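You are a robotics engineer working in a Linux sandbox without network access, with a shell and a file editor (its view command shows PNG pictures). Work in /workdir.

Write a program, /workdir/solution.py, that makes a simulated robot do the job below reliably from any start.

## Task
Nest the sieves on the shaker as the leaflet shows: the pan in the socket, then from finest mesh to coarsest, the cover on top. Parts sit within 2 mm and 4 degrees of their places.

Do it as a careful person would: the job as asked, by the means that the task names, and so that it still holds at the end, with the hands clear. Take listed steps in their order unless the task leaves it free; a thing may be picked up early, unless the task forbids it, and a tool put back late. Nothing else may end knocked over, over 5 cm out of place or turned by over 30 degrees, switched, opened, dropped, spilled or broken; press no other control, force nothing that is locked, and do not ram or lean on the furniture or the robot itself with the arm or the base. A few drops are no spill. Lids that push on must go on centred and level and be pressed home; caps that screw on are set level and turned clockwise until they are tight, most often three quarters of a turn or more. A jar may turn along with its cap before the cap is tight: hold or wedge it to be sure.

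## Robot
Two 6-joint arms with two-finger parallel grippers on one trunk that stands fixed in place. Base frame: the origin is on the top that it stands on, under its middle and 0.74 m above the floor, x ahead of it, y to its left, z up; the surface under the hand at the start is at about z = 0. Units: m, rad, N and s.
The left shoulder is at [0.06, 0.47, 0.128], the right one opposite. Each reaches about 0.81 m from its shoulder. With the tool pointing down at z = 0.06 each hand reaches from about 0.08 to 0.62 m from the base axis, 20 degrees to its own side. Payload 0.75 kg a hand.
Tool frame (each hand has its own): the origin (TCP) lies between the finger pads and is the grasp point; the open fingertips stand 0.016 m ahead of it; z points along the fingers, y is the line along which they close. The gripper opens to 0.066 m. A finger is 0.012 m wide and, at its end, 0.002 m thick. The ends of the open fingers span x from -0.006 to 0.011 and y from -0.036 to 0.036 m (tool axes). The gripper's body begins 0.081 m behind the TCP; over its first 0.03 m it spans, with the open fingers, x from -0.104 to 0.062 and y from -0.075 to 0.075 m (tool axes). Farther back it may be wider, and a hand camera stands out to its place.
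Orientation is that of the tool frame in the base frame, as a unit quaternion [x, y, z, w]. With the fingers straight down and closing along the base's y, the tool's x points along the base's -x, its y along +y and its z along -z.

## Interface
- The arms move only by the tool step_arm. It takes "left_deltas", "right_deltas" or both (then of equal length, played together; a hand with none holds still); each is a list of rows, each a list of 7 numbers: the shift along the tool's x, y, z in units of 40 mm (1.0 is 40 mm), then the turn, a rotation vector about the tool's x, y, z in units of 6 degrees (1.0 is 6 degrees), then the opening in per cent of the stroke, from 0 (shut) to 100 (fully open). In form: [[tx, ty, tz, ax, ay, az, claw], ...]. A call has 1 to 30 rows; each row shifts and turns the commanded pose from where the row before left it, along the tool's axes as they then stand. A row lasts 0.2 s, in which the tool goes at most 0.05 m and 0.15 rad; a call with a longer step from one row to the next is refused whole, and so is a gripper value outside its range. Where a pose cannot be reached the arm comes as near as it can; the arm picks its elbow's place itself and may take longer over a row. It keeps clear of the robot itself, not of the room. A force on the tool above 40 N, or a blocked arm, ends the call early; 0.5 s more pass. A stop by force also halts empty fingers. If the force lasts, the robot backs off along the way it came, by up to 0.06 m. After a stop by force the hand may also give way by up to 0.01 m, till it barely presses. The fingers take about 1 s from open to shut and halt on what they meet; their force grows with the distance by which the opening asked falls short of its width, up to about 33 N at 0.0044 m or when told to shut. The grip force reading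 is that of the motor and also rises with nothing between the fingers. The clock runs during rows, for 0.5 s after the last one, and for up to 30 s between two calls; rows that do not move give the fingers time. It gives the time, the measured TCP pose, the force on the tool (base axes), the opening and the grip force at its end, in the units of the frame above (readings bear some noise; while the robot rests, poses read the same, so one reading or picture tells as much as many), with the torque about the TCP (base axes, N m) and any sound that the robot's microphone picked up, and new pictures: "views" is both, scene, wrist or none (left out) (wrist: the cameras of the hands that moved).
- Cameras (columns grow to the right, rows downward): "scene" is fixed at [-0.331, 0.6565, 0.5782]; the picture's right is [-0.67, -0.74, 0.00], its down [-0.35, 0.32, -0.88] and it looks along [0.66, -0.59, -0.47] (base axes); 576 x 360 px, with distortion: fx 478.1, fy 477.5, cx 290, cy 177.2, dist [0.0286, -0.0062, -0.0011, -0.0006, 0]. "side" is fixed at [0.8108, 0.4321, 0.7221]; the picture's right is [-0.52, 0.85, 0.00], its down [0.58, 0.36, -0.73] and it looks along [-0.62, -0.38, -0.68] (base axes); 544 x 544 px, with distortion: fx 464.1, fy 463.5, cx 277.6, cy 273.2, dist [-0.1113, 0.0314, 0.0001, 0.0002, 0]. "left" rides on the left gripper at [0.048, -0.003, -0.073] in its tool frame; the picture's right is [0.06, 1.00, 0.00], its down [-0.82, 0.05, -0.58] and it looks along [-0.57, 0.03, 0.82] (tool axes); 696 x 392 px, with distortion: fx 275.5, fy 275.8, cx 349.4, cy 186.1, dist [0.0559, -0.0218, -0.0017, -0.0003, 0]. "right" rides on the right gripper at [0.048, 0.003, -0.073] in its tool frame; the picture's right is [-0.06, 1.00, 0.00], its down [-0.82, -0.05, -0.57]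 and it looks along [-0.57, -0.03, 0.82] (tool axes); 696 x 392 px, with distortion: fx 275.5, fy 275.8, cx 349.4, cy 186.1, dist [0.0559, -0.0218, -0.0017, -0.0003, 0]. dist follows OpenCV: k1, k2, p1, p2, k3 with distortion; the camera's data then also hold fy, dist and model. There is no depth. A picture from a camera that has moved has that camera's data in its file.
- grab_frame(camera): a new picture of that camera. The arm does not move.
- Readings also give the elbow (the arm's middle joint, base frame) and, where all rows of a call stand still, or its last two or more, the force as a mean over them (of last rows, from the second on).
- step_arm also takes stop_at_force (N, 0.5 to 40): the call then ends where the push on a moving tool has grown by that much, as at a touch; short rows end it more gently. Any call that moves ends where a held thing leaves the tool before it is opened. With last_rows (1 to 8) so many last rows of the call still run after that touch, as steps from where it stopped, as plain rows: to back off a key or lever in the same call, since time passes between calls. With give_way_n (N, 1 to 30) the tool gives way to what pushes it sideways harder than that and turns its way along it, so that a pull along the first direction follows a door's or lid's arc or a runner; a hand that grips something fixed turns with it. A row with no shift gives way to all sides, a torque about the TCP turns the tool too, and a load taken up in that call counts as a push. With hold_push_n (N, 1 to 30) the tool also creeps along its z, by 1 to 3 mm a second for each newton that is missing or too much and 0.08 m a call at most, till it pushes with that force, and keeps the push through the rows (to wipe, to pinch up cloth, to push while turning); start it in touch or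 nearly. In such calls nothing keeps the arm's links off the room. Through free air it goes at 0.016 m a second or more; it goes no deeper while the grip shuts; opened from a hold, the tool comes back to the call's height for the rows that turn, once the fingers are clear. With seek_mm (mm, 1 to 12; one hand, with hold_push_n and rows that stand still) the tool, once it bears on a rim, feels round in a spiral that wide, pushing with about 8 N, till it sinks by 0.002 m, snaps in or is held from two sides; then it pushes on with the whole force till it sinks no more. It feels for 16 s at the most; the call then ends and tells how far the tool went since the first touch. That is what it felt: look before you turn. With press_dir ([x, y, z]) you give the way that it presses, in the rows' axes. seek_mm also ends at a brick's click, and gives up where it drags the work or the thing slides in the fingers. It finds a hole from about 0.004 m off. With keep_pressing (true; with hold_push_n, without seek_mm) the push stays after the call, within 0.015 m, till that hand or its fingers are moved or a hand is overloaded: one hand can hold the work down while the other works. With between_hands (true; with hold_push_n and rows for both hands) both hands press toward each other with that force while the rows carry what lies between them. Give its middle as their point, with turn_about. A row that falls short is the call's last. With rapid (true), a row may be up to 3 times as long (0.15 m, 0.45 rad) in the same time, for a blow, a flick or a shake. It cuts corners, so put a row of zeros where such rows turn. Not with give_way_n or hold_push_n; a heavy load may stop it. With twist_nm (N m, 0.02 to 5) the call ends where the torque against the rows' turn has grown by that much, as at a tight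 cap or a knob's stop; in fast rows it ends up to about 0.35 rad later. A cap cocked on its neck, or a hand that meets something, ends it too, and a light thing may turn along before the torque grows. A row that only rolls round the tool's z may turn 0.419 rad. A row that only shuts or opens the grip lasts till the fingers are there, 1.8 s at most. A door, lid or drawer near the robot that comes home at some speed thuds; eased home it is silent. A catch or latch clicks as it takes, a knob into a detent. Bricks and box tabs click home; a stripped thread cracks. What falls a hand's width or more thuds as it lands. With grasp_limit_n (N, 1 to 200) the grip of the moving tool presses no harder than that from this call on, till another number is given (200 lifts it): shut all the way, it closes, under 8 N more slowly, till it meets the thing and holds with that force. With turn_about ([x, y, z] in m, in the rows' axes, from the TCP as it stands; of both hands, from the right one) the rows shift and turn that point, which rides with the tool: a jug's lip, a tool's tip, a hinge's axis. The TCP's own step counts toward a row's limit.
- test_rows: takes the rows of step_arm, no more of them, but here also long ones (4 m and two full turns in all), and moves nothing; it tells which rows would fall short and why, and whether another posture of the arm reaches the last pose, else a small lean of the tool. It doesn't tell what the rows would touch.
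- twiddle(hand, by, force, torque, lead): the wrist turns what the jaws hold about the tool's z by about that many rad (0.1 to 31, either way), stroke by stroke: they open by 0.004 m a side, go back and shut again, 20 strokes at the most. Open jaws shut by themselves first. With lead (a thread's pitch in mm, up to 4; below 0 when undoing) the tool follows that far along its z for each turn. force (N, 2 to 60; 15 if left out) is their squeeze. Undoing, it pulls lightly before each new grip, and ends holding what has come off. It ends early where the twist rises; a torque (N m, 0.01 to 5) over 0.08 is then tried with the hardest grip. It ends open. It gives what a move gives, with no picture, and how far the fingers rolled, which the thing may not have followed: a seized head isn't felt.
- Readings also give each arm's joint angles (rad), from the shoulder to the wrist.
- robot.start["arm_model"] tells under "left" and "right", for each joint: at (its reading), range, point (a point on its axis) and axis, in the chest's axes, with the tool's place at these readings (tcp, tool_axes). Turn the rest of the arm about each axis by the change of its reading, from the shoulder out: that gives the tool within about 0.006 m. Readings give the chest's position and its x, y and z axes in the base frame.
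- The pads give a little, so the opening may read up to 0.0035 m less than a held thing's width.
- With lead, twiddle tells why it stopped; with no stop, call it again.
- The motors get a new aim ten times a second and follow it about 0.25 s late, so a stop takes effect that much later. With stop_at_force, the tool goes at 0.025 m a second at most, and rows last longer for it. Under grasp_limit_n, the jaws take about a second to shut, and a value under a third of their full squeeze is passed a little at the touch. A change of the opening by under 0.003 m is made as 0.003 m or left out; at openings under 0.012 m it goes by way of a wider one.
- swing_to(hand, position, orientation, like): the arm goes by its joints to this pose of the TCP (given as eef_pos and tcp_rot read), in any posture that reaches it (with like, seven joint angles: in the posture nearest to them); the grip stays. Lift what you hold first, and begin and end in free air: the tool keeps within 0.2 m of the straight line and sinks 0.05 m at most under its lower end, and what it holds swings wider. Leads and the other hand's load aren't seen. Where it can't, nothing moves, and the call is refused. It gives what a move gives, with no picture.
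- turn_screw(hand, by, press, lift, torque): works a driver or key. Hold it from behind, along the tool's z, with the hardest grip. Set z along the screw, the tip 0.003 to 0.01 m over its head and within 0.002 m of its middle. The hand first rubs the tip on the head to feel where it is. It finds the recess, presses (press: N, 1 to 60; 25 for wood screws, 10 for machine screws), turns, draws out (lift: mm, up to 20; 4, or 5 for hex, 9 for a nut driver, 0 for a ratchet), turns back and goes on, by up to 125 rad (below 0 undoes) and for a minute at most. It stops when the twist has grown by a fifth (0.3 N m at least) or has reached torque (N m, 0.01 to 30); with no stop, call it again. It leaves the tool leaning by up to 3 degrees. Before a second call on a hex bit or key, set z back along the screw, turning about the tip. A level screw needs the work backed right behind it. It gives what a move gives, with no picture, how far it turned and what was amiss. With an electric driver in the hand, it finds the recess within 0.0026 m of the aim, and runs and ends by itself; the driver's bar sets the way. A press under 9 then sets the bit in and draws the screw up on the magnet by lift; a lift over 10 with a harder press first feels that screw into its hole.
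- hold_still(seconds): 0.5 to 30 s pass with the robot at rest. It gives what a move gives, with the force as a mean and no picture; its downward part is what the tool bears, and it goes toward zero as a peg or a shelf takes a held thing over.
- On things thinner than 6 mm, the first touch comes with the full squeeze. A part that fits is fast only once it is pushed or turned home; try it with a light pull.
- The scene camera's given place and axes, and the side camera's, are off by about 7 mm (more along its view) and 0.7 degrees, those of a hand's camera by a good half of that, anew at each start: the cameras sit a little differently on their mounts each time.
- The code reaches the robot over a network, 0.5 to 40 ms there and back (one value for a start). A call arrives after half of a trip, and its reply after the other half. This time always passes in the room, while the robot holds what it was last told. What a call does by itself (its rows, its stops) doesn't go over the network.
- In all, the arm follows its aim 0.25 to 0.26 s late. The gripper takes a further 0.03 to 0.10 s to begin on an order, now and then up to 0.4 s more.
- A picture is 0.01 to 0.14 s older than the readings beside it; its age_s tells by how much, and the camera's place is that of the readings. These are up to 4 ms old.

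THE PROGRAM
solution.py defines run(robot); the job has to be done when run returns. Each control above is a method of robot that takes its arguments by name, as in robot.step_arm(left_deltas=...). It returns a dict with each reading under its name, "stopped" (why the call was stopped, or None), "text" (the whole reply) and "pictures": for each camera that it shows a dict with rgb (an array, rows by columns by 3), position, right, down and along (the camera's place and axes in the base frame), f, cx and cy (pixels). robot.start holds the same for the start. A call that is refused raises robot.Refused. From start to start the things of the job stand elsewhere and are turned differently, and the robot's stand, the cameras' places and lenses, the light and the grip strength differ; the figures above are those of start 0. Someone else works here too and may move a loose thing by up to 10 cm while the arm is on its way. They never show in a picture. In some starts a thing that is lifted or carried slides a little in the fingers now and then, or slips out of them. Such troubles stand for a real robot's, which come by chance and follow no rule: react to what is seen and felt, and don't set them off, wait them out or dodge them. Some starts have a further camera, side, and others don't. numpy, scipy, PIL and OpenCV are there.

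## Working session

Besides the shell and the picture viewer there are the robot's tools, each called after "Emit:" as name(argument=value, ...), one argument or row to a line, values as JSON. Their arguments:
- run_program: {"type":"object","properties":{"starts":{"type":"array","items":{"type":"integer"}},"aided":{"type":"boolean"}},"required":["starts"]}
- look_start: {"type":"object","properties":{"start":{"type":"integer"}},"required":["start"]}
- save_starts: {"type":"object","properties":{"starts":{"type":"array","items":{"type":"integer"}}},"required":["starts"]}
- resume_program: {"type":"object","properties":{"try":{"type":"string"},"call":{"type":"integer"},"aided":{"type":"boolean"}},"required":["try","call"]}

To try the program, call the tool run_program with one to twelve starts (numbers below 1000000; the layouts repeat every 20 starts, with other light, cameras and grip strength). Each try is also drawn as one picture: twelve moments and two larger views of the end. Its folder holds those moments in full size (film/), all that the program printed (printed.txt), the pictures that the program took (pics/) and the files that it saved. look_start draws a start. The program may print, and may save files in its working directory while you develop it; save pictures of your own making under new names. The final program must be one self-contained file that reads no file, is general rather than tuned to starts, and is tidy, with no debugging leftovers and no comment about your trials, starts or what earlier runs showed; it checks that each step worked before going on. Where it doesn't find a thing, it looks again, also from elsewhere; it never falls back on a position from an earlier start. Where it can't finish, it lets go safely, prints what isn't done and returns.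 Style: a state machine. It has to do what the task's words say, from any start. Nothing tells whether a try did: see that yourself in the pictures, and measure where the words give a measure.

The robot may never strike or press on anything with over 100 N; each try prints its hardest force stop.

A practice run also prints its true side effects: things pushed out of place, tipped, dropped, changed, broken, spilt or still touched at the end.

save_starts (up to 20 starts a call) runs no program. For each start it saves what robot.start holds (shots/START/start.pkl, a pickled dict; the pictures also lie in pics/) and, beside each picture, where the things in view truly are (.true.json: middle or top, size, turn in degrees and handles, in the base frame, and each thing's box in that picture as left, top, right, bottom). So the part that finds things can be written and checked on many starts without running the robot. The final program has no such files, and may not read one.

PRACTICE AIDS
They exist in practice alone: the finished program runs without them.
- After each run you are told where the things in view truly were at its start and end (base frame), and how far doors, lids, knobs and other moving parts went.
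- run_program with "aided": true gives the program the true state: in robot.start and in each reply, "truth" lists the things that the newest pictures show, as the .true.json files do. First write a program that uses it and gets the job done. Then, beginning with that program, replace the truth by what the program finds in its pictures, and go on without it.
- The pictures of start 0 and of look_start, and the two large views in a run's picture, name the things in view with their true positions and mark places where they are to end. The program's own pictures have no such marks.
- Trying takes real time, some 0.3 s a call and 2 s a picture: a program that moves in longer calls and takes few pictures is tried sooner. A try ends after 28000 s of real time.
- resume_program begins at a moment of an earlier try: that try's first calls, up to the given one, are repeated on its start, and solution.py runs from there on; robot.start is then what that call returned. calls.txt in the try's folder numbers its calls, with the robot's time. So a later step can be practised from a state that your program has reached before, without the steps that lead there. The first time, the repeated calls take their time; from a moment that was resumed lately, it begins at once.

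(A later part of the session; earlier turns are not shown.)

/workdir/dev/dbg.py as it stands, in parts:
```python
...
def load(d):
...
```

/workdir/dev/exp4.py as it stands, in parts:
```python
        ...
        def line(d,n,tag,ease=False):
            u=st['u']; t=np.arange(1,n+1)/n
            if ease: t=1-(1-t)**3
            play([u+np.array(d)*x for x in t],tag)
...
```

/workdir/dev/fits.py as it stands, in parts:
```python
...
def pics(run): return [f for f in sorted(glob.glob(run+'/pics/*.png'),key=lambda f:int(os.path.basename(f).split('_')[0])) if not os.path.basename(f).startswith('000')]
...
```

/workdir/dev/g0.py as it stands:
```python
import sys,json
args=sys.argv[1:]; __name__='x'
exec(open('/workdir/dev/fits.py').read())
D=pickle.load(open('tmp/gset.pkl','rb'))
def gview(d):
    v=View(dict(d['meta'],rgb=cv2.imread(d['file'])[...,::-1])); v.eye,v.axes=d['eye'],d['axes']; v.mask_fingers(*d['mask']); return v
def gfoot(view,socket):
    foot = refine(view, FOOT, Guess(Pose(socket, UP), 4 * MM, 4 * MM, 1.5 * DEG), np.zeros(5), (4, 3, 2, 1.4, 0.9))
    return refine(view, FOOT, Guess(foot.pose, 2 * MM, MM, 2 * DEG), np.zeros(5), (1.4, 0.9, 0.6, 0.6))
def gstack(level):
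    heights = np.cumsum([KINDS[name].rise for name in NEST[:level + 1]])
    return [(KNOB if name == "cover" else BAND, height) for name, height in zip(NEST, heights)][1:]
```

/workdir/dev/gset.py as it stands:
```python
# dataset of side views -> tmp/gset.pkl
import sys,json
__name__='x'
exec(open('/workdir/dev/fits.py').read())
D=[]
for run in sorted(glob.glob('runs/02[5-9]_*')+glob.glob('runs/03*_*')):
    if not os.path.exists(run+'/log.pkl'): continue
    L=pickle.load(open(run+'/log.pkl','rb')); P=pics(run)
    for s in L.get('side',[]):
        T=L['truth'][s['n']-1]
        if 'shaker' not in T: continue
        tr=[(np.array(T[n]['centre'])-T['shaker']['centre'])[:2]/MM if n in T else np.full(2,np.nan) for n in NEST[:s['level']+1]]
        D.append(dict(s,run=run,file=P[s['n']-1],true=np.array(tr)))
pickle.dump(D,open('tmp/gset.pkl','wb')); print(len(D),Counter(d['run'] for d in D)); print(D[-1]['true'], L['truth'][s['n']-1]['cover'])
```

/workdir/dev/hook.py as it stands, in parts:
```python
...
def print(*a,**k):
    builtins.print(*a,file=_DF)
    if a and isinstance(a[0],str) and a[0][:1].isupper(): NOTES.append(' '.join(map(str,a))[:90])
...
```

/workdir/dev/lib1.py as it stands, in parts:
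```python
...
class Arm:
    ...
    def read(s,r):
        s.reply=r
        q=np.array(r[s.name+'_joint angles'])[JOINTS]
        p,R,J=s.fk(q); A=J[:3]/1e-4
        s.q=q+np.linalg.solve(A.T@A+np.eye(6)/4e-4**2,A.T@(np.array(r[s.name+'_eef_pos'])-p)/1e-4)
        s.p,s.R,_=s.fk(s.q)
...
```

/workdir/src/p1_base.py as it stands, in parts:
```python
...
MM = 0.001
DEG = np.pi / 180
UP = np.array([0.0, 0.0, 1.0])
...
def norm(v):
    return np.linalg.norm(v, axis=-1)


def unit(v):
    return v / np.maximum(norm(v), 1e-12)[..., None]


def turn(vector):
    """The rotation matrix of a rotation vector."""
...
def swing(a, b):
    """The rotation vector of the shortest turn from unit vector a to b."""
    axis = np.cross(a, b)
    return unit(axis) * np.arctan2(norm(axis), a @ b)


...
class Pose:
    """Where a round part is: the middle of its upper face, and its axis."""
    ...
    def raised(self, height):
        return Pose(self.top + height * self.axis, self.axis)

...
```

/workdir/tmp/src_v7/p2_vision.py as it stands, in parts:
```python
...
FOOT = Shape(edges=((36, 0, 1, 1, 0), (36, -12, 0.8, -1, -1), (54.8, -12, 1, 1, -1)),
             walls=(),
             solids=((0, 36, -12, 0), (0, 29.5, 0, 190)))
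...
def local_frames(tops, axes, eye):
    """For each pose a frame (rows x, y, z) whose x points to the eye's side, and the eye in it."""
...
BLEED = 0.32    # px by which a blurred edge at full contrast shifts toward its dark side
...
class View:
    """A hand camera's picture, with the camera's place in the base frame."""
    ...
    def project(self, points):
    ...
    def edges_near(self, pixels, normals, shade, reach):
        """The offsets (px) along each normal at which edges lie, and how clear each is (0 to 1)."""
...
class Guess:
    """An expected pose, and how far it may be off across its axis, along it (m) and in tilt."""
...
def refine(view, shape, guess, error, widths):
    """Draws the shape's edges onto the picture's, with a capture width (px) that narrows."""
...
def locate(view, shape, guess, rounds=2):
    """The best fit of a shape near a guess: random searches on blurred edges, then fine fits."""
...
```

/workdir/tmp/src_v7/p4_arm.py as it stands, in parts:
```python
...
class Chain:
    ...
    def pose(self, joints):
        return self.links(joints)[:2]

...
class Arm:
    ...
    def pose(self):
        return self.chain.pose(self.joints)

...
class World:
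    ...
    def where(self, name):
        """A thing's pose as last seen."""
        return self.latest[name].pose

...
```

View /workdir/tmp/a.png

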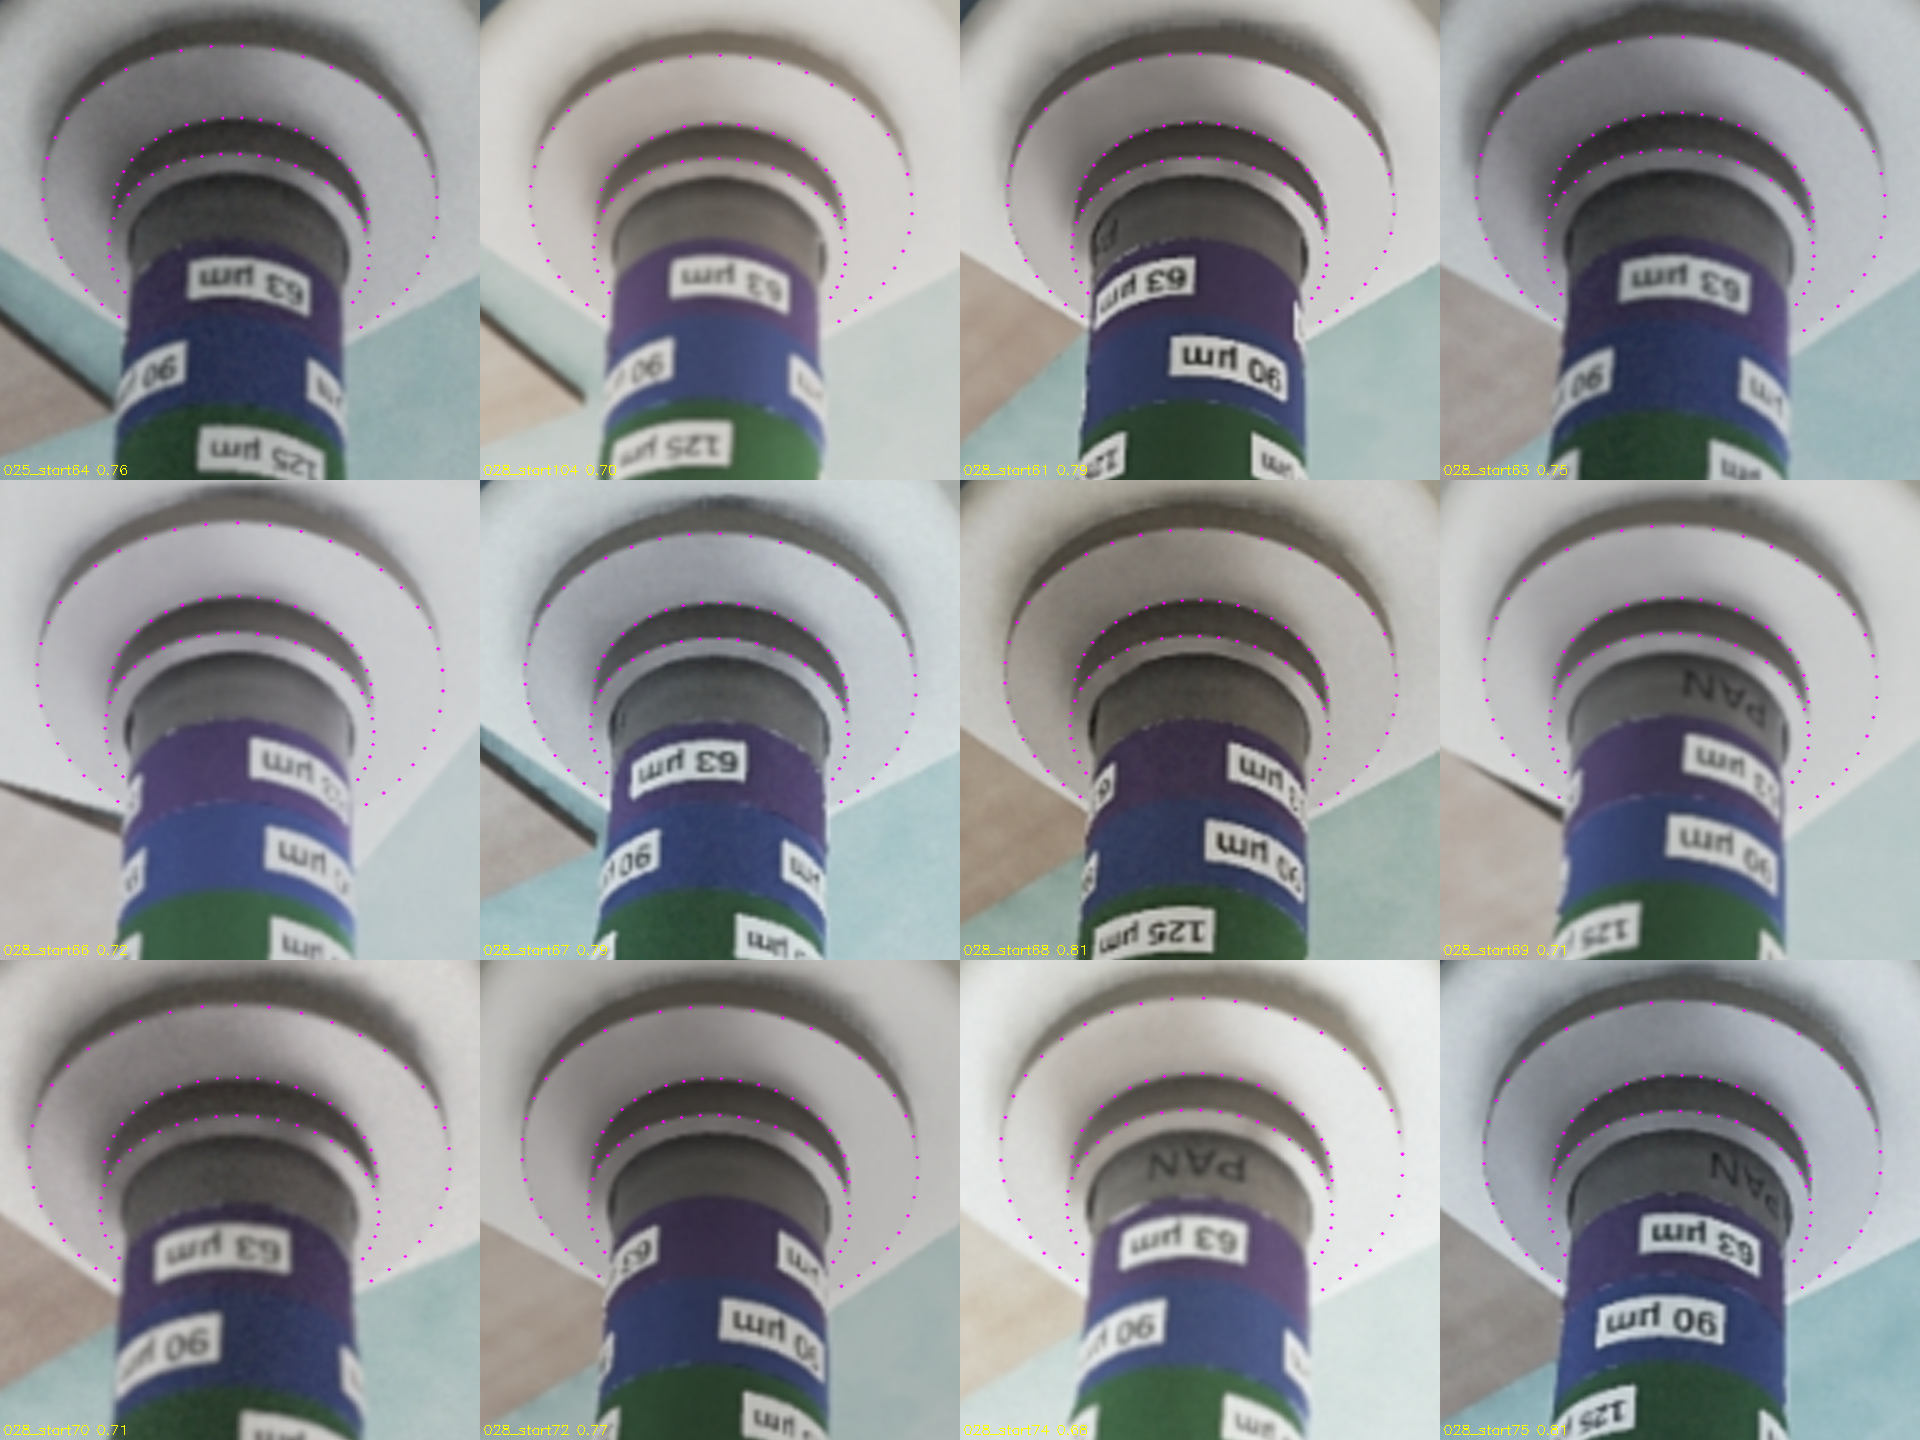

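```bash
cd /workdir && cat >> dev/g0.py <<'E'
def evaluate(fn,label,verbose=False,sel=lambda d:True):
    R={}
    for d in D:
        if not sel(d): continue
        rows=np.array(fn(gview(d),d['socket'],gstack(d['level'])))
        h=np.array([x[1] for x in gstack(d['level'])]); e=rows[:,2]/MM-(rows[:,:2]*d['true'][1:]).sum(1); e[norm(rows[:,:2])<0.5]=np.nan
        R.setdefault((d['run'],d['arm']),[]).append((d['level'],h,e,rows[:,2]/MM))
    allE=np.concatenate([e for k in R for _,_,e,_ in R[k]]); allH=np.concatenate([h for k in R for _,h,_,_ in R[k]])
    print(label,'nan',np.isnan(allE).sum(),'rms by level',np.array([np.sqrt(np.nanmean(allE[abs(allH-h)<1e-4]**2)) for h in np.unique(allH.round(4))]))
    for arm in('left','right'):
        E=np.concatenate([e for k in R if k[1]==arm for _,_,e,_ in R[k]]); H=np.concatenate([h for k in R if k[1]==arm for _,h,_,_ in R[k]])
        print('   mean',arm,np.array([np.nanmean(E[abs(H-h)<1e-4]) for h in np.unique(allH.round(4))]))
    S={}
    for k in R:
        for l,h,e,_ in R[k]:
            ok=~np.isnan(e)
            if l>=7: S.setdefault(k,[]).append(np.polyfit(h[ok],e[ok],1)[0]*0.19)
    print('   slope at top: rms %.2f'%np.sqrt(np.mean(np.concatenate(list(S.values()))**2)))
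    # repeatability: successive gauges, levels at least two below the top
    dd=[]
    for k in R:
        for a,b in zip(R[k],R[k][1:]):
            if a[0]>=5: n=a[0]-1; x=b[3][:n]-a[3][:n]; dd.append((x@a[1][:n])/(a[1][:n]@a[1][:n])*0.19)
    print('   repeat slope: rms %.2f mad %.2f'%(np.sqrt(np.mean(np.square(dd))/2),1.48*np.median(np.abs(dd))/1.414))
    if verbose:
        for k in R: print(k,R[k][-1][2])
    return R
E
cat > dev/g2.py <<'E'
exec(open('/workdir/dev/g0.py').read())
evaluate(side_offsets,'now',True)
E
python3 dev/g2.py
```

```text
now nan 0 rms by level [0.37 0.45 0.41 0.42 0.48 0.49 0.57 0.5 ]
   mean left [ 0.04 -0.05 -0.16 -0.18 -0.26 -0.28 -0.29 -0.29]
   mean right [-0.    0.2   0.05  0.11  0.16  0.2   0.32  0.26]
   slope at top: rms 0.57
   repeat slope: rms 0.54 mad 0.16
('runs/025_start104', 'left') [ 0.44  0.51 -0.54  0.22 -0.38 -0.63 -0.51 -0.22]
('runs/025_start104', 'right') [-0.08  0.15  0.21  0.43  0.12  0.41  0.75  0.86]
('runs/025_start64', 'left') [ 0.56 -0.09 -0.57 -0.16 -0.88  0.23 -0.44 -0.25]
('runs/025_start64', 'right') [ 0.13  0.15  0.33 -0.33  0.23  0.3   0.31 -0.14]
('runs/028_start104', 'left') [ 0.1  -0.19  0.05  0.02 -0.12 -0.85 -0.23 -0.36]
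('runs/028_start104', 'right') [0.61 0.1  0.32 0.19 0.78 0.56 0.38 0.01]
('runs/028_start61', 'left') [-0.08  0.03  0.02 -0.04  0.05  0.33  0.03 -0.04]
('runs/028_start61', 'right') [0.11 0.29 0.16 0.28 0.41 0.14 0.34 0.57]
('runs/028_start63', 'left') [-0.49 -0.35 -0.34 -0.31 -0.57 -0.06 -0.94 -0.62]
('runs/028_start63', 'right') [0.58 1.21 0.99 0.82 0.81 0.83 1.22 0.91]
('runs/028_start66', 'left') [ 0.26 -0.82 -0.11 -0.75 -0.77 -0.61 -0.71 -0.37]
('runs/028_start66', 'right') [-0.27  0.41  0.23 -0.13 -0.25 -0.31  0.49 -0.44]
('runs/028_start67', 'left') [ 0.09  0.14  0.13  0.08 -0.4  -0.26 -0.27 -0.48]
('runs/028_start67', 'right') [-0.33  0.12  0.09  0.01 -0.37  0.34 -0.19  0.46]
('runs/028_start68', 'left') [ 0.6   0.56  0.11  0.17  0.22  0.37 -0.02  0.09]
('runs/028_start68', 'right') [-0.28 -0.3  -0.44  0.36  0.5  -0.16 -0.67 -0.44]
('runs/028_start69', 'left') [ 0.17 -0.26  0.01 -0.07 -0.63 -0.88 -1.01 -0.72]
('runs/028_start69', 'right') [ 0.17  0.7  -0.08 -0.5   0.3   0.44  0.5   0.26]
('runs/028_start70', 'left') [-0.38 -0.11 -0.21 -0.57 -0.07  0.13 -0.03  0.3 ]
('runs/028_start70', 'right') [-0.21  0.05  0.01  0.39  0.45  0.73  0.28  0.27]
('runs/028_start72', 'left') [-0.27  0.16 -0.85 -0.48 -0.69 -1.01 -0.92 -0.51]
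('runs/028_start72', 'right') [-0.1  -0.27  0.04 -0.42 -0.09 -0.32  0.6   0.46]
('runs/028_start74', 'left') [ 0.09 -0.92 -0.52  0.11 -0.04 -0.95 -0.13 -1.09]
('runs/028_start74', 'right') [ 0.57  0.44 -0.3   0.43  0.79 -0.15  0.54  0.95]
('runs/028_start75', 'left') [-0.1   0.66  0.13 -0.38  0.19  0.12  0.2   0.12]
('runs/028_start75', 'right') [-0.52  0.05 -0.56 -0.1  -0.62 -0.13 -0.56 -0.13]
('runs/028_start79', 'left') [ 0.3  -0.22 -0.01 -0.95 -0.26 -0.37 -0.49  0.08]
('runs/028_start79', 'right') [-0.38 -0.39 -0.68  0.24 -0.53  0.02  0.57 -0.02]
```

```bash
cd /workdir && cat > dev/g3.py <<'E'
exec(open('/workdir/dev/g0.py').read())
# roll of each band against the foot's
R=[]
for d in D:
    v=gview(d); f=gfoot(v,d['socket']); row=np.full(8,np.nan)
    for i,(shape,h) in enumerate(gstack(d['level'])):
        if i==d['level']-1: continue
        place=f.pose.raised(h)
        p=refine(v,shape,Guess(place,2*MM,MM,0.01*DEG),np.zeros(5),(3,2,1.4,0.9))
        p=refine(v,shape,Guess(p.pose,2*MM,MM,3*DEG),np.zeros(5),(0.9,0.6,0.6))
        ac=unit(np.cross(place.axis,place.top-v.eye)); row[i]=p.pose.axis@ac*190
    R.append((d['arm'],d['level'],row,d['run']))
for arm in('left','right'):
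    A=np.array([r[2] for r in R if r[0]==arm]); print(arm,np.nanmean(A,0),np.nanstd(A,0))
for r in R:
    if r[1]==8: print(r[3],r[0],r[2])
E
python3 dev/g3.py 2>/dev/null
```

```text
left [ 0.12 -0.92  0.12  0.4   0.13  0.16 -0.15   nan] [2.02 2.48 1.87 1.92 1.58 0.95 0.53  nan]
right [ 0.08 -1.18 -0.03  0.98  0.92  0.29  0.26   nan] [2.07 2.36 1.45 1.39 1.63 1.15 0.48  nan]
runs/025_start104 left [-0.9   1.56  3.16  3.34 -2.06 -2.02 -0.14   nan]
runs/025_start104 right [-3.19 -0.22  1.4   3.26 -1.58 -0.43  0.76   nan]
runs/025_start64 left [ 0.28  1.63 -1.65  0.88 -1.59  1.91  0.45   nan]
runs/025_start64 right [ 3.01 -4.5   0.58  0.38  0.54 -0.32  0.49   nan]
runs/028_start104 left [ 2.31 -2.31 -0.85  4.36  1.07  0.47 -0.31   nan]
runs/028_start104 right [ 5.12 -6.39 -1.19  1.74  3.06  2.44  0.9    nan]
runs/028_start61 left [ 3.39 -1.45 -0.26  0.11  1.13  0.34  0.16   nan]
runs/028_start61 right [-2.17 -1.25 -0.59  1.87 -1.06  0.23  0.5    nan]
runs/028_start63 left [-3.16 -1.67  0.75 -1.79 -1.9   0.41  0.72   nan]
runs/028_start63 right [-0.1  -3.19 -2.52 -0.91  2.42  1.96  0.99   nan]
runs/028_start66 left [ 0.68 -1.98  0.15 -1.4  -0.44 -0.4  -0.61   nan]
runs/028_start66 right [ 0.06  2.88  0.93  0.48 -0.9  -1.68 -0.16   nan]
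runs/028_start67 left [-2.83 -3.64  4.16  2.97 -0.93  0.01  0.35   nan]
runs/028_start67 right [-2.68 -0.08  1.43  2.06  0.26 -0.84  0.04   nan]
runs/028_start68 left [ 1.23 -2.33 -3.11 -0.05  2.32  0.77  0.18   nan]
runs/028_start68 right [ 1.67 -2.61  0.48  1.27  1.46  1.03  0.41   nan]
runs/028_start69 left [-0.91 -3.66 -1.5   1.6  -0.68 -0.54 -0.58   nan]
runs/028_start69 right [-0.25  0.75 -2.7  -0.57  0.81 -0.54  0.04   nan]
runs/028_start70 left [ 0.87 -5.23  0.77  2.27  2.56  0.44 -0.56   nan]
runs/028_start70 right [ 2.72  0.68 -1.92  0.28  1.31  1.06  0.62   nan]
runs/028_start72 left [ 0.33  0.07 -0.49 -0.52 -0.99  0.32  0.27   nan]
runs/028_start72 right [-2.43 -3.11 -0.96  4.01 -0.59 -1.17 -0.7    nan]
runs/028_start74 left [-0.79 -3.99  0.47 -2.05  1.38  0.33 -0.92   nan]
runs/028_start74 right [ 0.66  0.3  -0.61  1.59  3.26 -0.54  0.18   nan]
runs/028_start75 left [ 0.17  1.32 -1.91 -1.81  1.98  1.09  0.05   nan]
runs/028_start75 right [-1.15 -0.39  1.13  1.61 -0.98 -0.8  -0.48   nan]
runs/028_start79 left [-2.3  -0.03  1.11 -0.84 -0.97 -1.65 -1.12   nan]
runs/028_start79 right [ 1.12 -2.24  1.56 -0.8   2.68  2.3   0.02   nan]
```

```bash
cd /workdir && cat > dev/g4.py <<'E'
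exec(open('/workdir/dev/g0.py').read())
import matplotlib; matplotlib.use('Agg'); import matplotlib.pyplot as plt
ED=((36, 0, 1, 1, 0), (36, -12, 0.8, -1, -1), (54.8, -12, 1, 1, -1),(31,0,1,-1,-1),(54.8,-18,1,0,0))
fig,ax=plt.subplots(len(ED),2,figsize=(16,14))
ang=np.linspace(-np.pi*.8,np.pi*.8,65)
for ai,arm in enumerate(('left','right')):
  RES={}
  for d in D:
    if d['arm']!=arm or d['level']<5: continue
    v=gview(d); f=gfoot(v,d['socket']); fr,eye=local_frames(f.pose.top,f.pose.axis,v.eye)
    for e in ED:
        ring=np.stack([np.cos(ang),np.sin(ang),0*ang],-1); P=f.pose.top+MM*(e[0]*ring+e[1]*UP)@fr; pix=v.project(P)
        t=v.project(P+1e-4*np.cross(UP,ring)@fr)-pix; n=unit(t[:,::-1]*[-1,1]); n*=np.sign(((pix-v.project(f.pose.top+MM*e[1]*f.pose.axis))*n).sum(1))[:,None]
        w,c=v.edges_near(pix,n,np.where(ring[:,0]*eye[0]>e[0],e[3],e[4]),2); p=c*c*np.exp(-.5*(w/.8)**2); r=(p*w).sum(1)/np.maximum(p.sum(1),1e-9); r[p.sum(1)<0.15]=np.nan
        RES.setdefault(e,[]).append(r)
  for i,e in enumerate(ED):
    A=np.array(RES[e]); ax[i,ai].plot(ang/DEG,A.T,'.',ms=2,c='gray'); ax[i,ai].plot(ang/DEG,np.nanmedian(A,0),'r'); ax[i,ai].set_title('%s %s'%(arm,e)); ax[i,ai].set_ylim(-1.2,1.2); ax[i,ai].grid()
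plt.tight_layout(); plt.savefig('tmp/a.png',dpi=90)
E
python3 dev/g4.py 2>&1 | grep -v Warn | tail -3
```

```text
    import matplotlib; matplotlib.use('Agg'); import matplotlib.pyplot as plt
    ^^^^^^^^^^^^^^^^^
ModuleNotFoundError: No module named 'matplotlib'
```

```bash
cd /workdir && python3 - <<'E'
s=open('dev/g4.py').read()
s=s.replace("import matplotlib; matplotlib.use('Agg'); import matplotlib.pyplot as plt\n","").replace("fig,ax=plt.subplots(len(ED),2,figsize=(16,14))","IM=np.full((240*len(ED),1400,3),255,np.uint8)")
s=s[:s.index("    A=np.array(RES[e])")]+'''    A=np.array(RES[e]); X=(350+700*ai+ang/DEG*2.3).astype(int); Y=lambda r:int(120+240*i-100*np.clip(r,-1.15,1.15))
    for g in(-.5,0,.5): cv2.line(IM,(700*ai+10,Y(g)),(700*ai+690,Y(g)),(200,160,160),1)
    for g in(-90,0,90): cv2.line(IM,(int(350+700*ai+g*2.3),Y(-1)),(int(350+700*ai+g*2.3),Y(1)),(200,160,160),1)
    for row in A:
        for x,r in zip(X,row):
            if r==r: cv2.circle(IM,(int(x+np.random.randint(-3,4)),Y(r)),1,(120,120,120),-1)
    for x,r in zip(X,np.nanmedian(A,0)):
        if r==r: cv2.circle(IM,(int(x),Y(r)),3,(0,0,255),-1)
    cv2.putText(IM,'%s %s'%(arm,e),(700*ai+10,240*i+14),0,0.5,(0,0,0),1)
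cv2.imwrite('tmp/a.png',IM)
'''
open('dev/g4.py','w').write(s)
E
python3 dev/g4.py 2>&1 | grep -v Warn | tail -3
```

```text
  for x,r in zip(X,np.nanmedian(A,0)):
```

View /workdir/tmp/a.png

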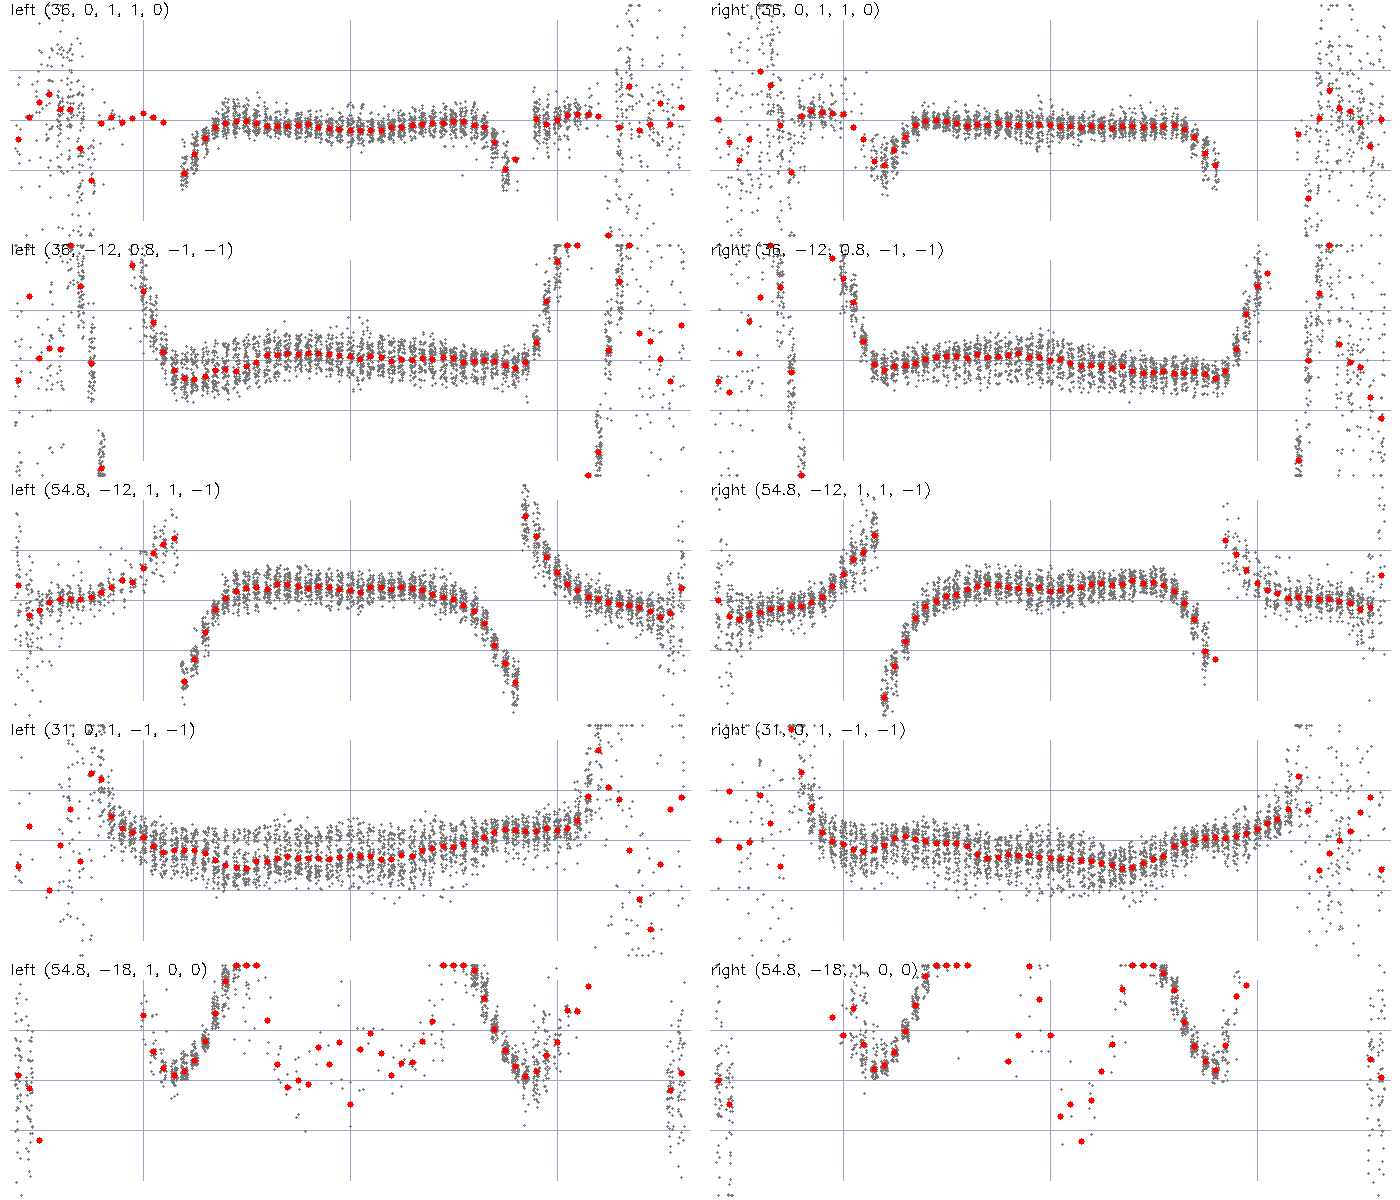

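```bash
cd /workdir && cat > dev/g5.py <<'E'
exec(open('/workdir/dev/g0.py').read())
import functools
_cache={}
_gv=gview
def gview(d):
    if d['file'] not in _cache: _cache[d['file']]=_gv(d)
    return _cache[d['file']]
_outline=outline; CFG=dict(blind=[],count=48)
def outline(shape,tops,axes,eye,count):
    if shape is not FOOT: return _outline(shape,tops,axes,eye,count)
    P,A,W,S=_outline(shape,tops,axes,eye,CFG['count']); fr,_=local_frames(tops,axes,eye)
    L=np.einsum('nij,nkj->nki',fr,P-tops[:,None]); a=abs(np.arctan2(L[...,1],L[...,0]))/DEG; r=norm(L[...,:2])/MM; z=L[...,2]/MM
    for (rr,zz,lo,hi) in CFG['blind']: W=W*~((abs(r-rr)<1)&(abs(z-zz)<1)&(a>lo)&(a<hi))
    return P,A,W,S
F0=FOOT
def go(label,blind=[],count=48,edges=None,bleed=0.32):
    global FOOT,BLEED
    CFG.update(blind=blind,count=count); FOOT=replace(F0,edges=edges or F0.edges); BLEED=bleed
    return evaluate(side_offsets,label)
if __name__=='x' and 'lib' not in args:
  go('dense',count=144)
  B=[(36,0,60,85),(36,0,110,180),(36,-12,78,180),(54.8,-12,55,98)]
  go('blind',B,144)
  go('blind, no base',B,144,(F0.edges[0],F0.edges[2]))
  go('blind, +31',B+[(31,0,95,180)],144,F0.edges+((31,0,1,-1,-1),))
  B2=[(r,z,57,97) for r,z,*_ in F0.edges]
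  go('one blind',B2,144)
  go('one blind bleed .5',B2,144,bleed=0.5)
  go('one blind bleed .15',B2,144,bleed=0.15)
E
python3 dev/g5.py
```

```text
dense nan 0 rms by level [0.37 0.46 0.44 0.44 0.52 0.53 0.6  0.53]
   mean left [ 0.02 -0.1  -0.23 -0.27 -0.37 -0.39 -0.4  -0.38]
   mean right [-0.01  0.18  0.02  0.08  0.11  0.14  0.27  0.2 ]
   slope at top: rms 0.61
   repeat slope: rms 0.54 mad 0.17
blind nan 0 rms by level [0.37 0.42 0.4  0.4  0.46 0.45 0.51 0.42]
   mean left [ 0.04 -0.04 -0.15 -0.15 -0.23 -0.24 -0.25 -0.23]
   mean right [-0.05  0.12 -0.06 -0.02 -0.    0.01  0.1   0.03]
   slope at top: rms 0.51
   repeat slope: rms 0.52 mad 0.16
blind, no base nan 0 rms by level [0.37 0.43 0.41 0.41 0.46 0.46 0.52 0.44]
   mean left [ 0.02 -0.05 -0.16 -0.16 -0.23 -0.24 -0.26 -0.24]
   mean right [-0.    0.16 -0.02  0.02  0.05  0.05  0.15  0.09]
   slope at top: rms 0.50
   repeat slope: rms 0.52 mad 0.15
blind, +31 nan 0 rms by level [0.38 0.41 0.39 0.39 0.44 0.42 0.47 0.38]
   mean left [ 0.09  0.04 -0.06 -0.05 -0.11 -0.12 -0.12 -0.08]
   mean right [-0.05  0.09 -0.1  -0.08 -0.06 -0.07  0.02 -0.07]
   slope at top: rms 0.48
   repeat slope: rms 0.55 mad 0.19
one blind nan 0 rms by level [0.37 0.43 0.41 0.41 0.46 0.43 0.52 0.41]
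   mean left [ 0.02 -0.05 -0.16 -0.16 -0.23 -0.23 -0.23 -0.2 ]
   mean right [-0.04  0.13 -0.05 -0.02  0.    0.01  0.11  0.04]
   slope at top: rms 0.48
   repeat slope: rms 0.52 mad 0.17
one blind bleed .5 nan 0 rms by level [0.37 0.44 0.42 0.42 0.48 0.45 0.54 0.43]
   mean left [ 0.02 -0.07 -0.18 -0.2  -0.27 -0.26 -0.27 -0.26]
   mean right [-0.03  0.14 -0.03  0.01  0.03  0.05  0.14  0.08]
   slope at top: rms 0.50
   repeat slope: rms 0.52 mad 0.15
one blind bleed .15 nan 0 rms by level [0.37 0.42 0.4  0.41 0.46 0.42 0.5  0.39]
   mean left [ 0.03 -0.03 -0.14 -0.13 -0.2  -0.2  -0.19 -0.13]
   mean right [-0.04  0.12 -0.07 -0.04 -0.02 -0.02  0.09  0.01]
   slope at top: rms 0.46
   repeat slope: rms 0.52 mad 0.16
```

```bash
cd /workdir && cat > dev/truth_end.py <<'E'
# run -> shaker, then nine parts (mm) as told at the end
T={
'029_start112':[(286,-41),(286,-41),(287,-41),(286,-40),(286,-41),(287,-41),(286,-42),(286,-41),(286,-41),(287,-40)],
'029_start113':[(279,-44),(279,-44),(279,-45),(279,-45),(279,-44),(279,-44),(279,-44),(279,-44),(280,-44),(280,-44)],
'029_start114':[(350,-90),(350,-90),(350,-90),(350,-90),(350,-89),(350,-90),(349,-90),(350,-90),(350,-90),(350,-91)],
'029_start115':[(335,-55),(335,-55),(335,-56),(335,-55),(335,-55),(335,-55),(335,-56),(335,-56),(335,-56),(335,-56)],
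'029_start116':[(236,-50),(236,-50),(236,-50),(236,-50),(236,-50),(237,-50),(236,-50),(236,-50),(237,-51),(236,-51)],
'029_start117':[(280,-82),(280,-81),(281,-81),(281,-82),(281,-81),(281,-81),(280,-82),(280,-82),(280,-81),(280,-81)],
'029_start118':[(246,-21),(247,-21),(247,-21),(247,-21),(247,-21),(246,-22),(247,-21),(247,-21),(247,-21),(246,-21)],
'029_start119':[(234,-90),(234,-90),(235,-90),(234,-90),(234,-89),(234,-88),(233,-89),(233,-90),(233,-89),(234,-89)],
'029_start120':[(289,-52),(289,-53),(289,-53),(289,-53),(289,-52),(289,-52),(289,-53),(289,-52),(289,-52),(289,-52)],
'029_start121':[(301,-48),(301,-48),(301,-49),(301,-48),(301,-48),(301,-48),(301,-48),(301,-48),(301,-48),(300,-48)],
'029_start122':[(286,-77),(286,-77),(287,-78),(286,-77),(286,-77),(286,-78),(286,-78),(286,-78),(287,-78),(286,-78)],
'029_start123':[(293,-103),(294,-104),(294,-104),(294,-103),(294,-103),(294,-104),(294,-104),(294,-104),(295,-103),(296,-103)],
}
E
cat >> dev/gset.py <<'E'
exec(open('dev/truth_end.py').read())
for run,t in T.items():
    P=pics('runs/'+run); t=np.array(t,float); S=[]
    for f in P[-6:]:
        m=json.load(open(f[:-4]+'.json')); m=m.get('camera',m) if isinstance(m.get('camera'),dict) else m
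        v=View(dict(m,rgb=cv2.imread(f)[...,::-1])); a=v.axes[2]
        if abs(a[1])>0.45 and abs(a[2])<0.62 and 0.2<v.eye[2]<0.34: S.append((f,m,v))
    for f,m,v in S[-2:]:
        top=np.r_[t[0]*MM,0.084]; fit=locate(v,FOOT,Guess(Pose(top,UP),12*MM,12*MM,3*DEG))
        R=turn(swing(fit.pose.axis,UP)); print(run,round(fit.match,2),end=' ')
        D.append(dict(run='runs/'+run,file=f,meta=m,eye=top+R@(v.eye-fit.pose.top),axes=v.axes@R.T,mask=None,arm=f[:-4].split('_')[-1],socket=top,level=8,true=t[1:]-t[0]))
pickle.dump(D,open('tmp/gset.pkl','wb'))
E
sed -i 's/v.mask_fingers(\*d\[.mask.\]); return v/d["mask"] and v.mask_fingers(*d["mask"]); return v/' dev/g0.py
python3 dev/gset.py | tail -1; cat > dev/g6.py <<'E'
import sys; sys.argv.append('lib')
exec(open('/workdir/dev/g5.py').read())
_ev=evaluate
def evaluate(fn,label):
    R=_ev(fn,label,sel=lambda d:d['level']>=7)
    for k in R:
        if '123' in k[0] or '119' in k[0] or '74' in k[0]: print('     ',k,R[k][-1][3])
E31=F0.edges+((31,0,1,-1,-1),)
go('now')
go('one blind +31',[(r,z,57,97) for r,z,*_ in E31],144,E31)
go('blind except 31',[(r,z,57,97) for r,z,*_ in F0.edges],144,E31)
go('blind, +31',[(36,0,60,85),(36,0,110,180),(36,-12,78,180),(54.8,-12,55,98),(31,0,95,180)],144,E31)
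go('one blind +31 48',[(r,z,57,97) for r,z,*_ in E31],48,E31)
E
python3 dev/g6.py
```

```text
029_start112 0.79 029_start112 0.77 029_start113 0.71 029_start113 0.8 029_start114 0.67 029_start114 0.66 029_start115 0.75 029_start115 0.8 029_start116 0.77 029_start116 0.81 029_start117 0.75 029_start117 0.67 029_start118 0.71 029_start118 0.79 029_start119 0.83 029_start119 0.79 029_start120 0.75 029_start120 0.68 029_start121 0.74 029_start121 0.67 029_start122 0.72 029_start122 0.75 029_start123 0.75 029_start123 0.74 now nan 0 rms by level [0.41 0.44 0.41 0.46 0.48 0.49 0.59 0.58]
   mean left [ 0.03 -0.06 -0.22 -0.3  -0.24 -0.25 -0.32 -0.37]
   mean right [0.12 0.19 0.03 0.15 0.2  0.23 0.32 0.31]
   slope at top: rms 0.57
   repeat slope: rms 0.19 mad 0.18
      ('runs/028_start74', 'right') [-0.14 -0.27 -0.3  -0.28  0.09  0.56 -0.17 -0.46]
      ('runs/028_start74', 'left') [ 0.78 -0.22 -0.52 -0.6  -0.75 -0.24  0.57  0.31]
      ('runs/029_start119', 'left') [ 0.36 -0.03 -0.15  0.1  -0.69 -0.98 -0.23  0.37]
      ('runs/029_start119', 'right') [-0.58  0.    0.31  0.67  0.78  0.65  0.53  0.35]
      ('runs/029_start123', 'right') [-0.59 -0.13 -0.24 -0.62 -0.29 -0.21 -0.56 -0.87]
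      ('runs/029_start123', 'left') [-0.37  0.05  0.01 -0.1  -0.43 -0.04  0.53  0.84]
one blind +31 nan 0 rms by level [0.4  0.39 0.39 0.44 0.43 0.41 0.49 0.44]
   mean left [ 0.05  0.01 -0.12 -0.16 -0.08 -0.07 -0.11 -0.1 ]
   mean right [ 0.08  0.08 -0.12 -0.06 -0.04 -0.04  0.01 -0.03]
   slope at top: rms 0.48
   repeat slope: rms 0.16 mad 0.18
      ('runs/028_start74', 'right') [-0.24 -0.43 -0.49 -0.53 -0.22  0.19 -0.6  -0.96]
      ('runs/028_start74', 'left') [ 0.87  0.34 -0.08 -0.05 -0.09  0.56  1.49  1.32]
      ('runs/029_start119', 'left') [ 0.32 -0.06 -0.16  0.08 -0.69 -1.02 -0.24  0.35]
      ('runs/029_start119', 'right') [-0.48  0.04  0.39  0.78  0.91  0.79  0.68  0.51]
      ('runs/029_start123', 'right') [-0.65 -0.28 -0.44 -0.87 -0.56 -0.52 -0.88 -1.27]
      ('runs/029_start123', 'left') [-0.27  0.29  0.32  0.27  0.1   0.5   1.18  1.59]
blind except 31 nan 0 rms by level [0.41 0.4  0.39 0.43 0.42 0.41 0.49 0.43]
   mean left [ 0.07  0.03 -0.11 -0.16 -0.08 -0.07 -0.13 -0.12]
   mean right [ 0.09  0.09 -0.11 -0.05 -0.04 -0.05  0.   -0.03]
   slope at top: rms 0.50
   repeat slope: rms 0.16 mad 0.16
      ('runs/028_start74', 'right') [-0.25 -0.44 -0.51 -0.57 -0.26  0.11 -0.68 -1.06]
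      ('runs/028_start74', 'left') [ 0.9   0.37 -0.09 -0.08 -0.13  0.51  1.42  1.24]
      ('runs/029_start119', 'left') [ 0.34 -0.01 -0.13  0.1  -0.66 -0.97 -0.2   0.41]
      ('runs/029_start119', 'right') [-0.48  0.05  0.42  0.8   0.93  0.82  0.71  0.54]
      ('runs/029_start123', 'right') [-0.61 -0.23 -0.42 -0.85 -0.55 -0.52 -0.9  -1.28]
      ('runs/029_start123', 'left') [-0.25  0.29  0.31  0.24  0.05  0.47  1.12  1.49]
blind, +31 nan 0 rms by level [0.41 0.4  0.38 0.42 0.42 0.42 0.47 0.43]
   mean left [ 0.08  0.04 -0.11 -0.15 -0.07 -0.06 -0.11 -0.11]
   mean right [ 0.08  0.09 -0.11 -0.05 -0.03 -0.03  0.02 -0.02]
   slope at top: rms 0.49
   repeat slope: rms 0.15 mad 0.19
      ('runs/028_start74', 'right') [-0.24 -0.4  -0.51 -0.56 -0.24  0.15 -0.64 -1.01]
      ('runs/028_start74', 'left') [ 0.89  0.25 -0.19 -0.21 -0.29  0.3   1.2   1.  ]
      ('runs/029_start119', 'left') [ 0.34 -0.   -0.12  0.11 -0.64 -0.97 -0.19  0.43]
      ('runs/029_start119', 'right') [-0.46  0.07  0.46  0.86  0.99  0.89  0.8   0.65]
      ('runs/029_start123', 'right') [-0.63 -0.27 -0.43 -0.86 -0.55 -0.52 -0.9  -1.27]
      ('runs/029_start123', 'left') [-0.24  0.31  0.33  0.28  0.1   0.52  1.18  1.56]
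one blind +31 48 nan 0 rms by level [0.41 0.39 0.38 0.44 0.42 0.41 0.49 0.45]
   mean left [ 0.05  0.02 -0.1  -0.13 -0.04 -0.01 -0.05 -0.05]
   mean right [ 0.08  0.09 -0.09 -0.01  0.01  0.01  0.08  0.05]
   slope at top: rms 0.48
   repeat slope: rms 0.18 mad 0.15
      ('runs/028_start74', 'right') [-0.23 -0.41 -0.49 -0.54 -0.21  0.19 -0.6  -0.97]
      ('runs/028_start74', 'left') [ 0.87  0.3  -0.09 -0.07 -0.11  0.53  1.46  1.3 ]
      ('runs/029_start119', 'left') [ 0.33 -0.03 -0.13  0.12 -0.62 -0.94 -0.16  0.46]
      ('runs/029_start119', 'right') [-0.5   0.02  0.36  0.73  0.84  0.71  0.59  0.41]
      ('runs/029_start123', 'right') [-0.66 -0.26 -0.44 -0.86 -0.54 -0.5  -0.88 -1.24]
      ('runs/029_start123', 'left') [-0.28  0.26  0.29  0.24  0.06  0.46  1.13  1.51]
```

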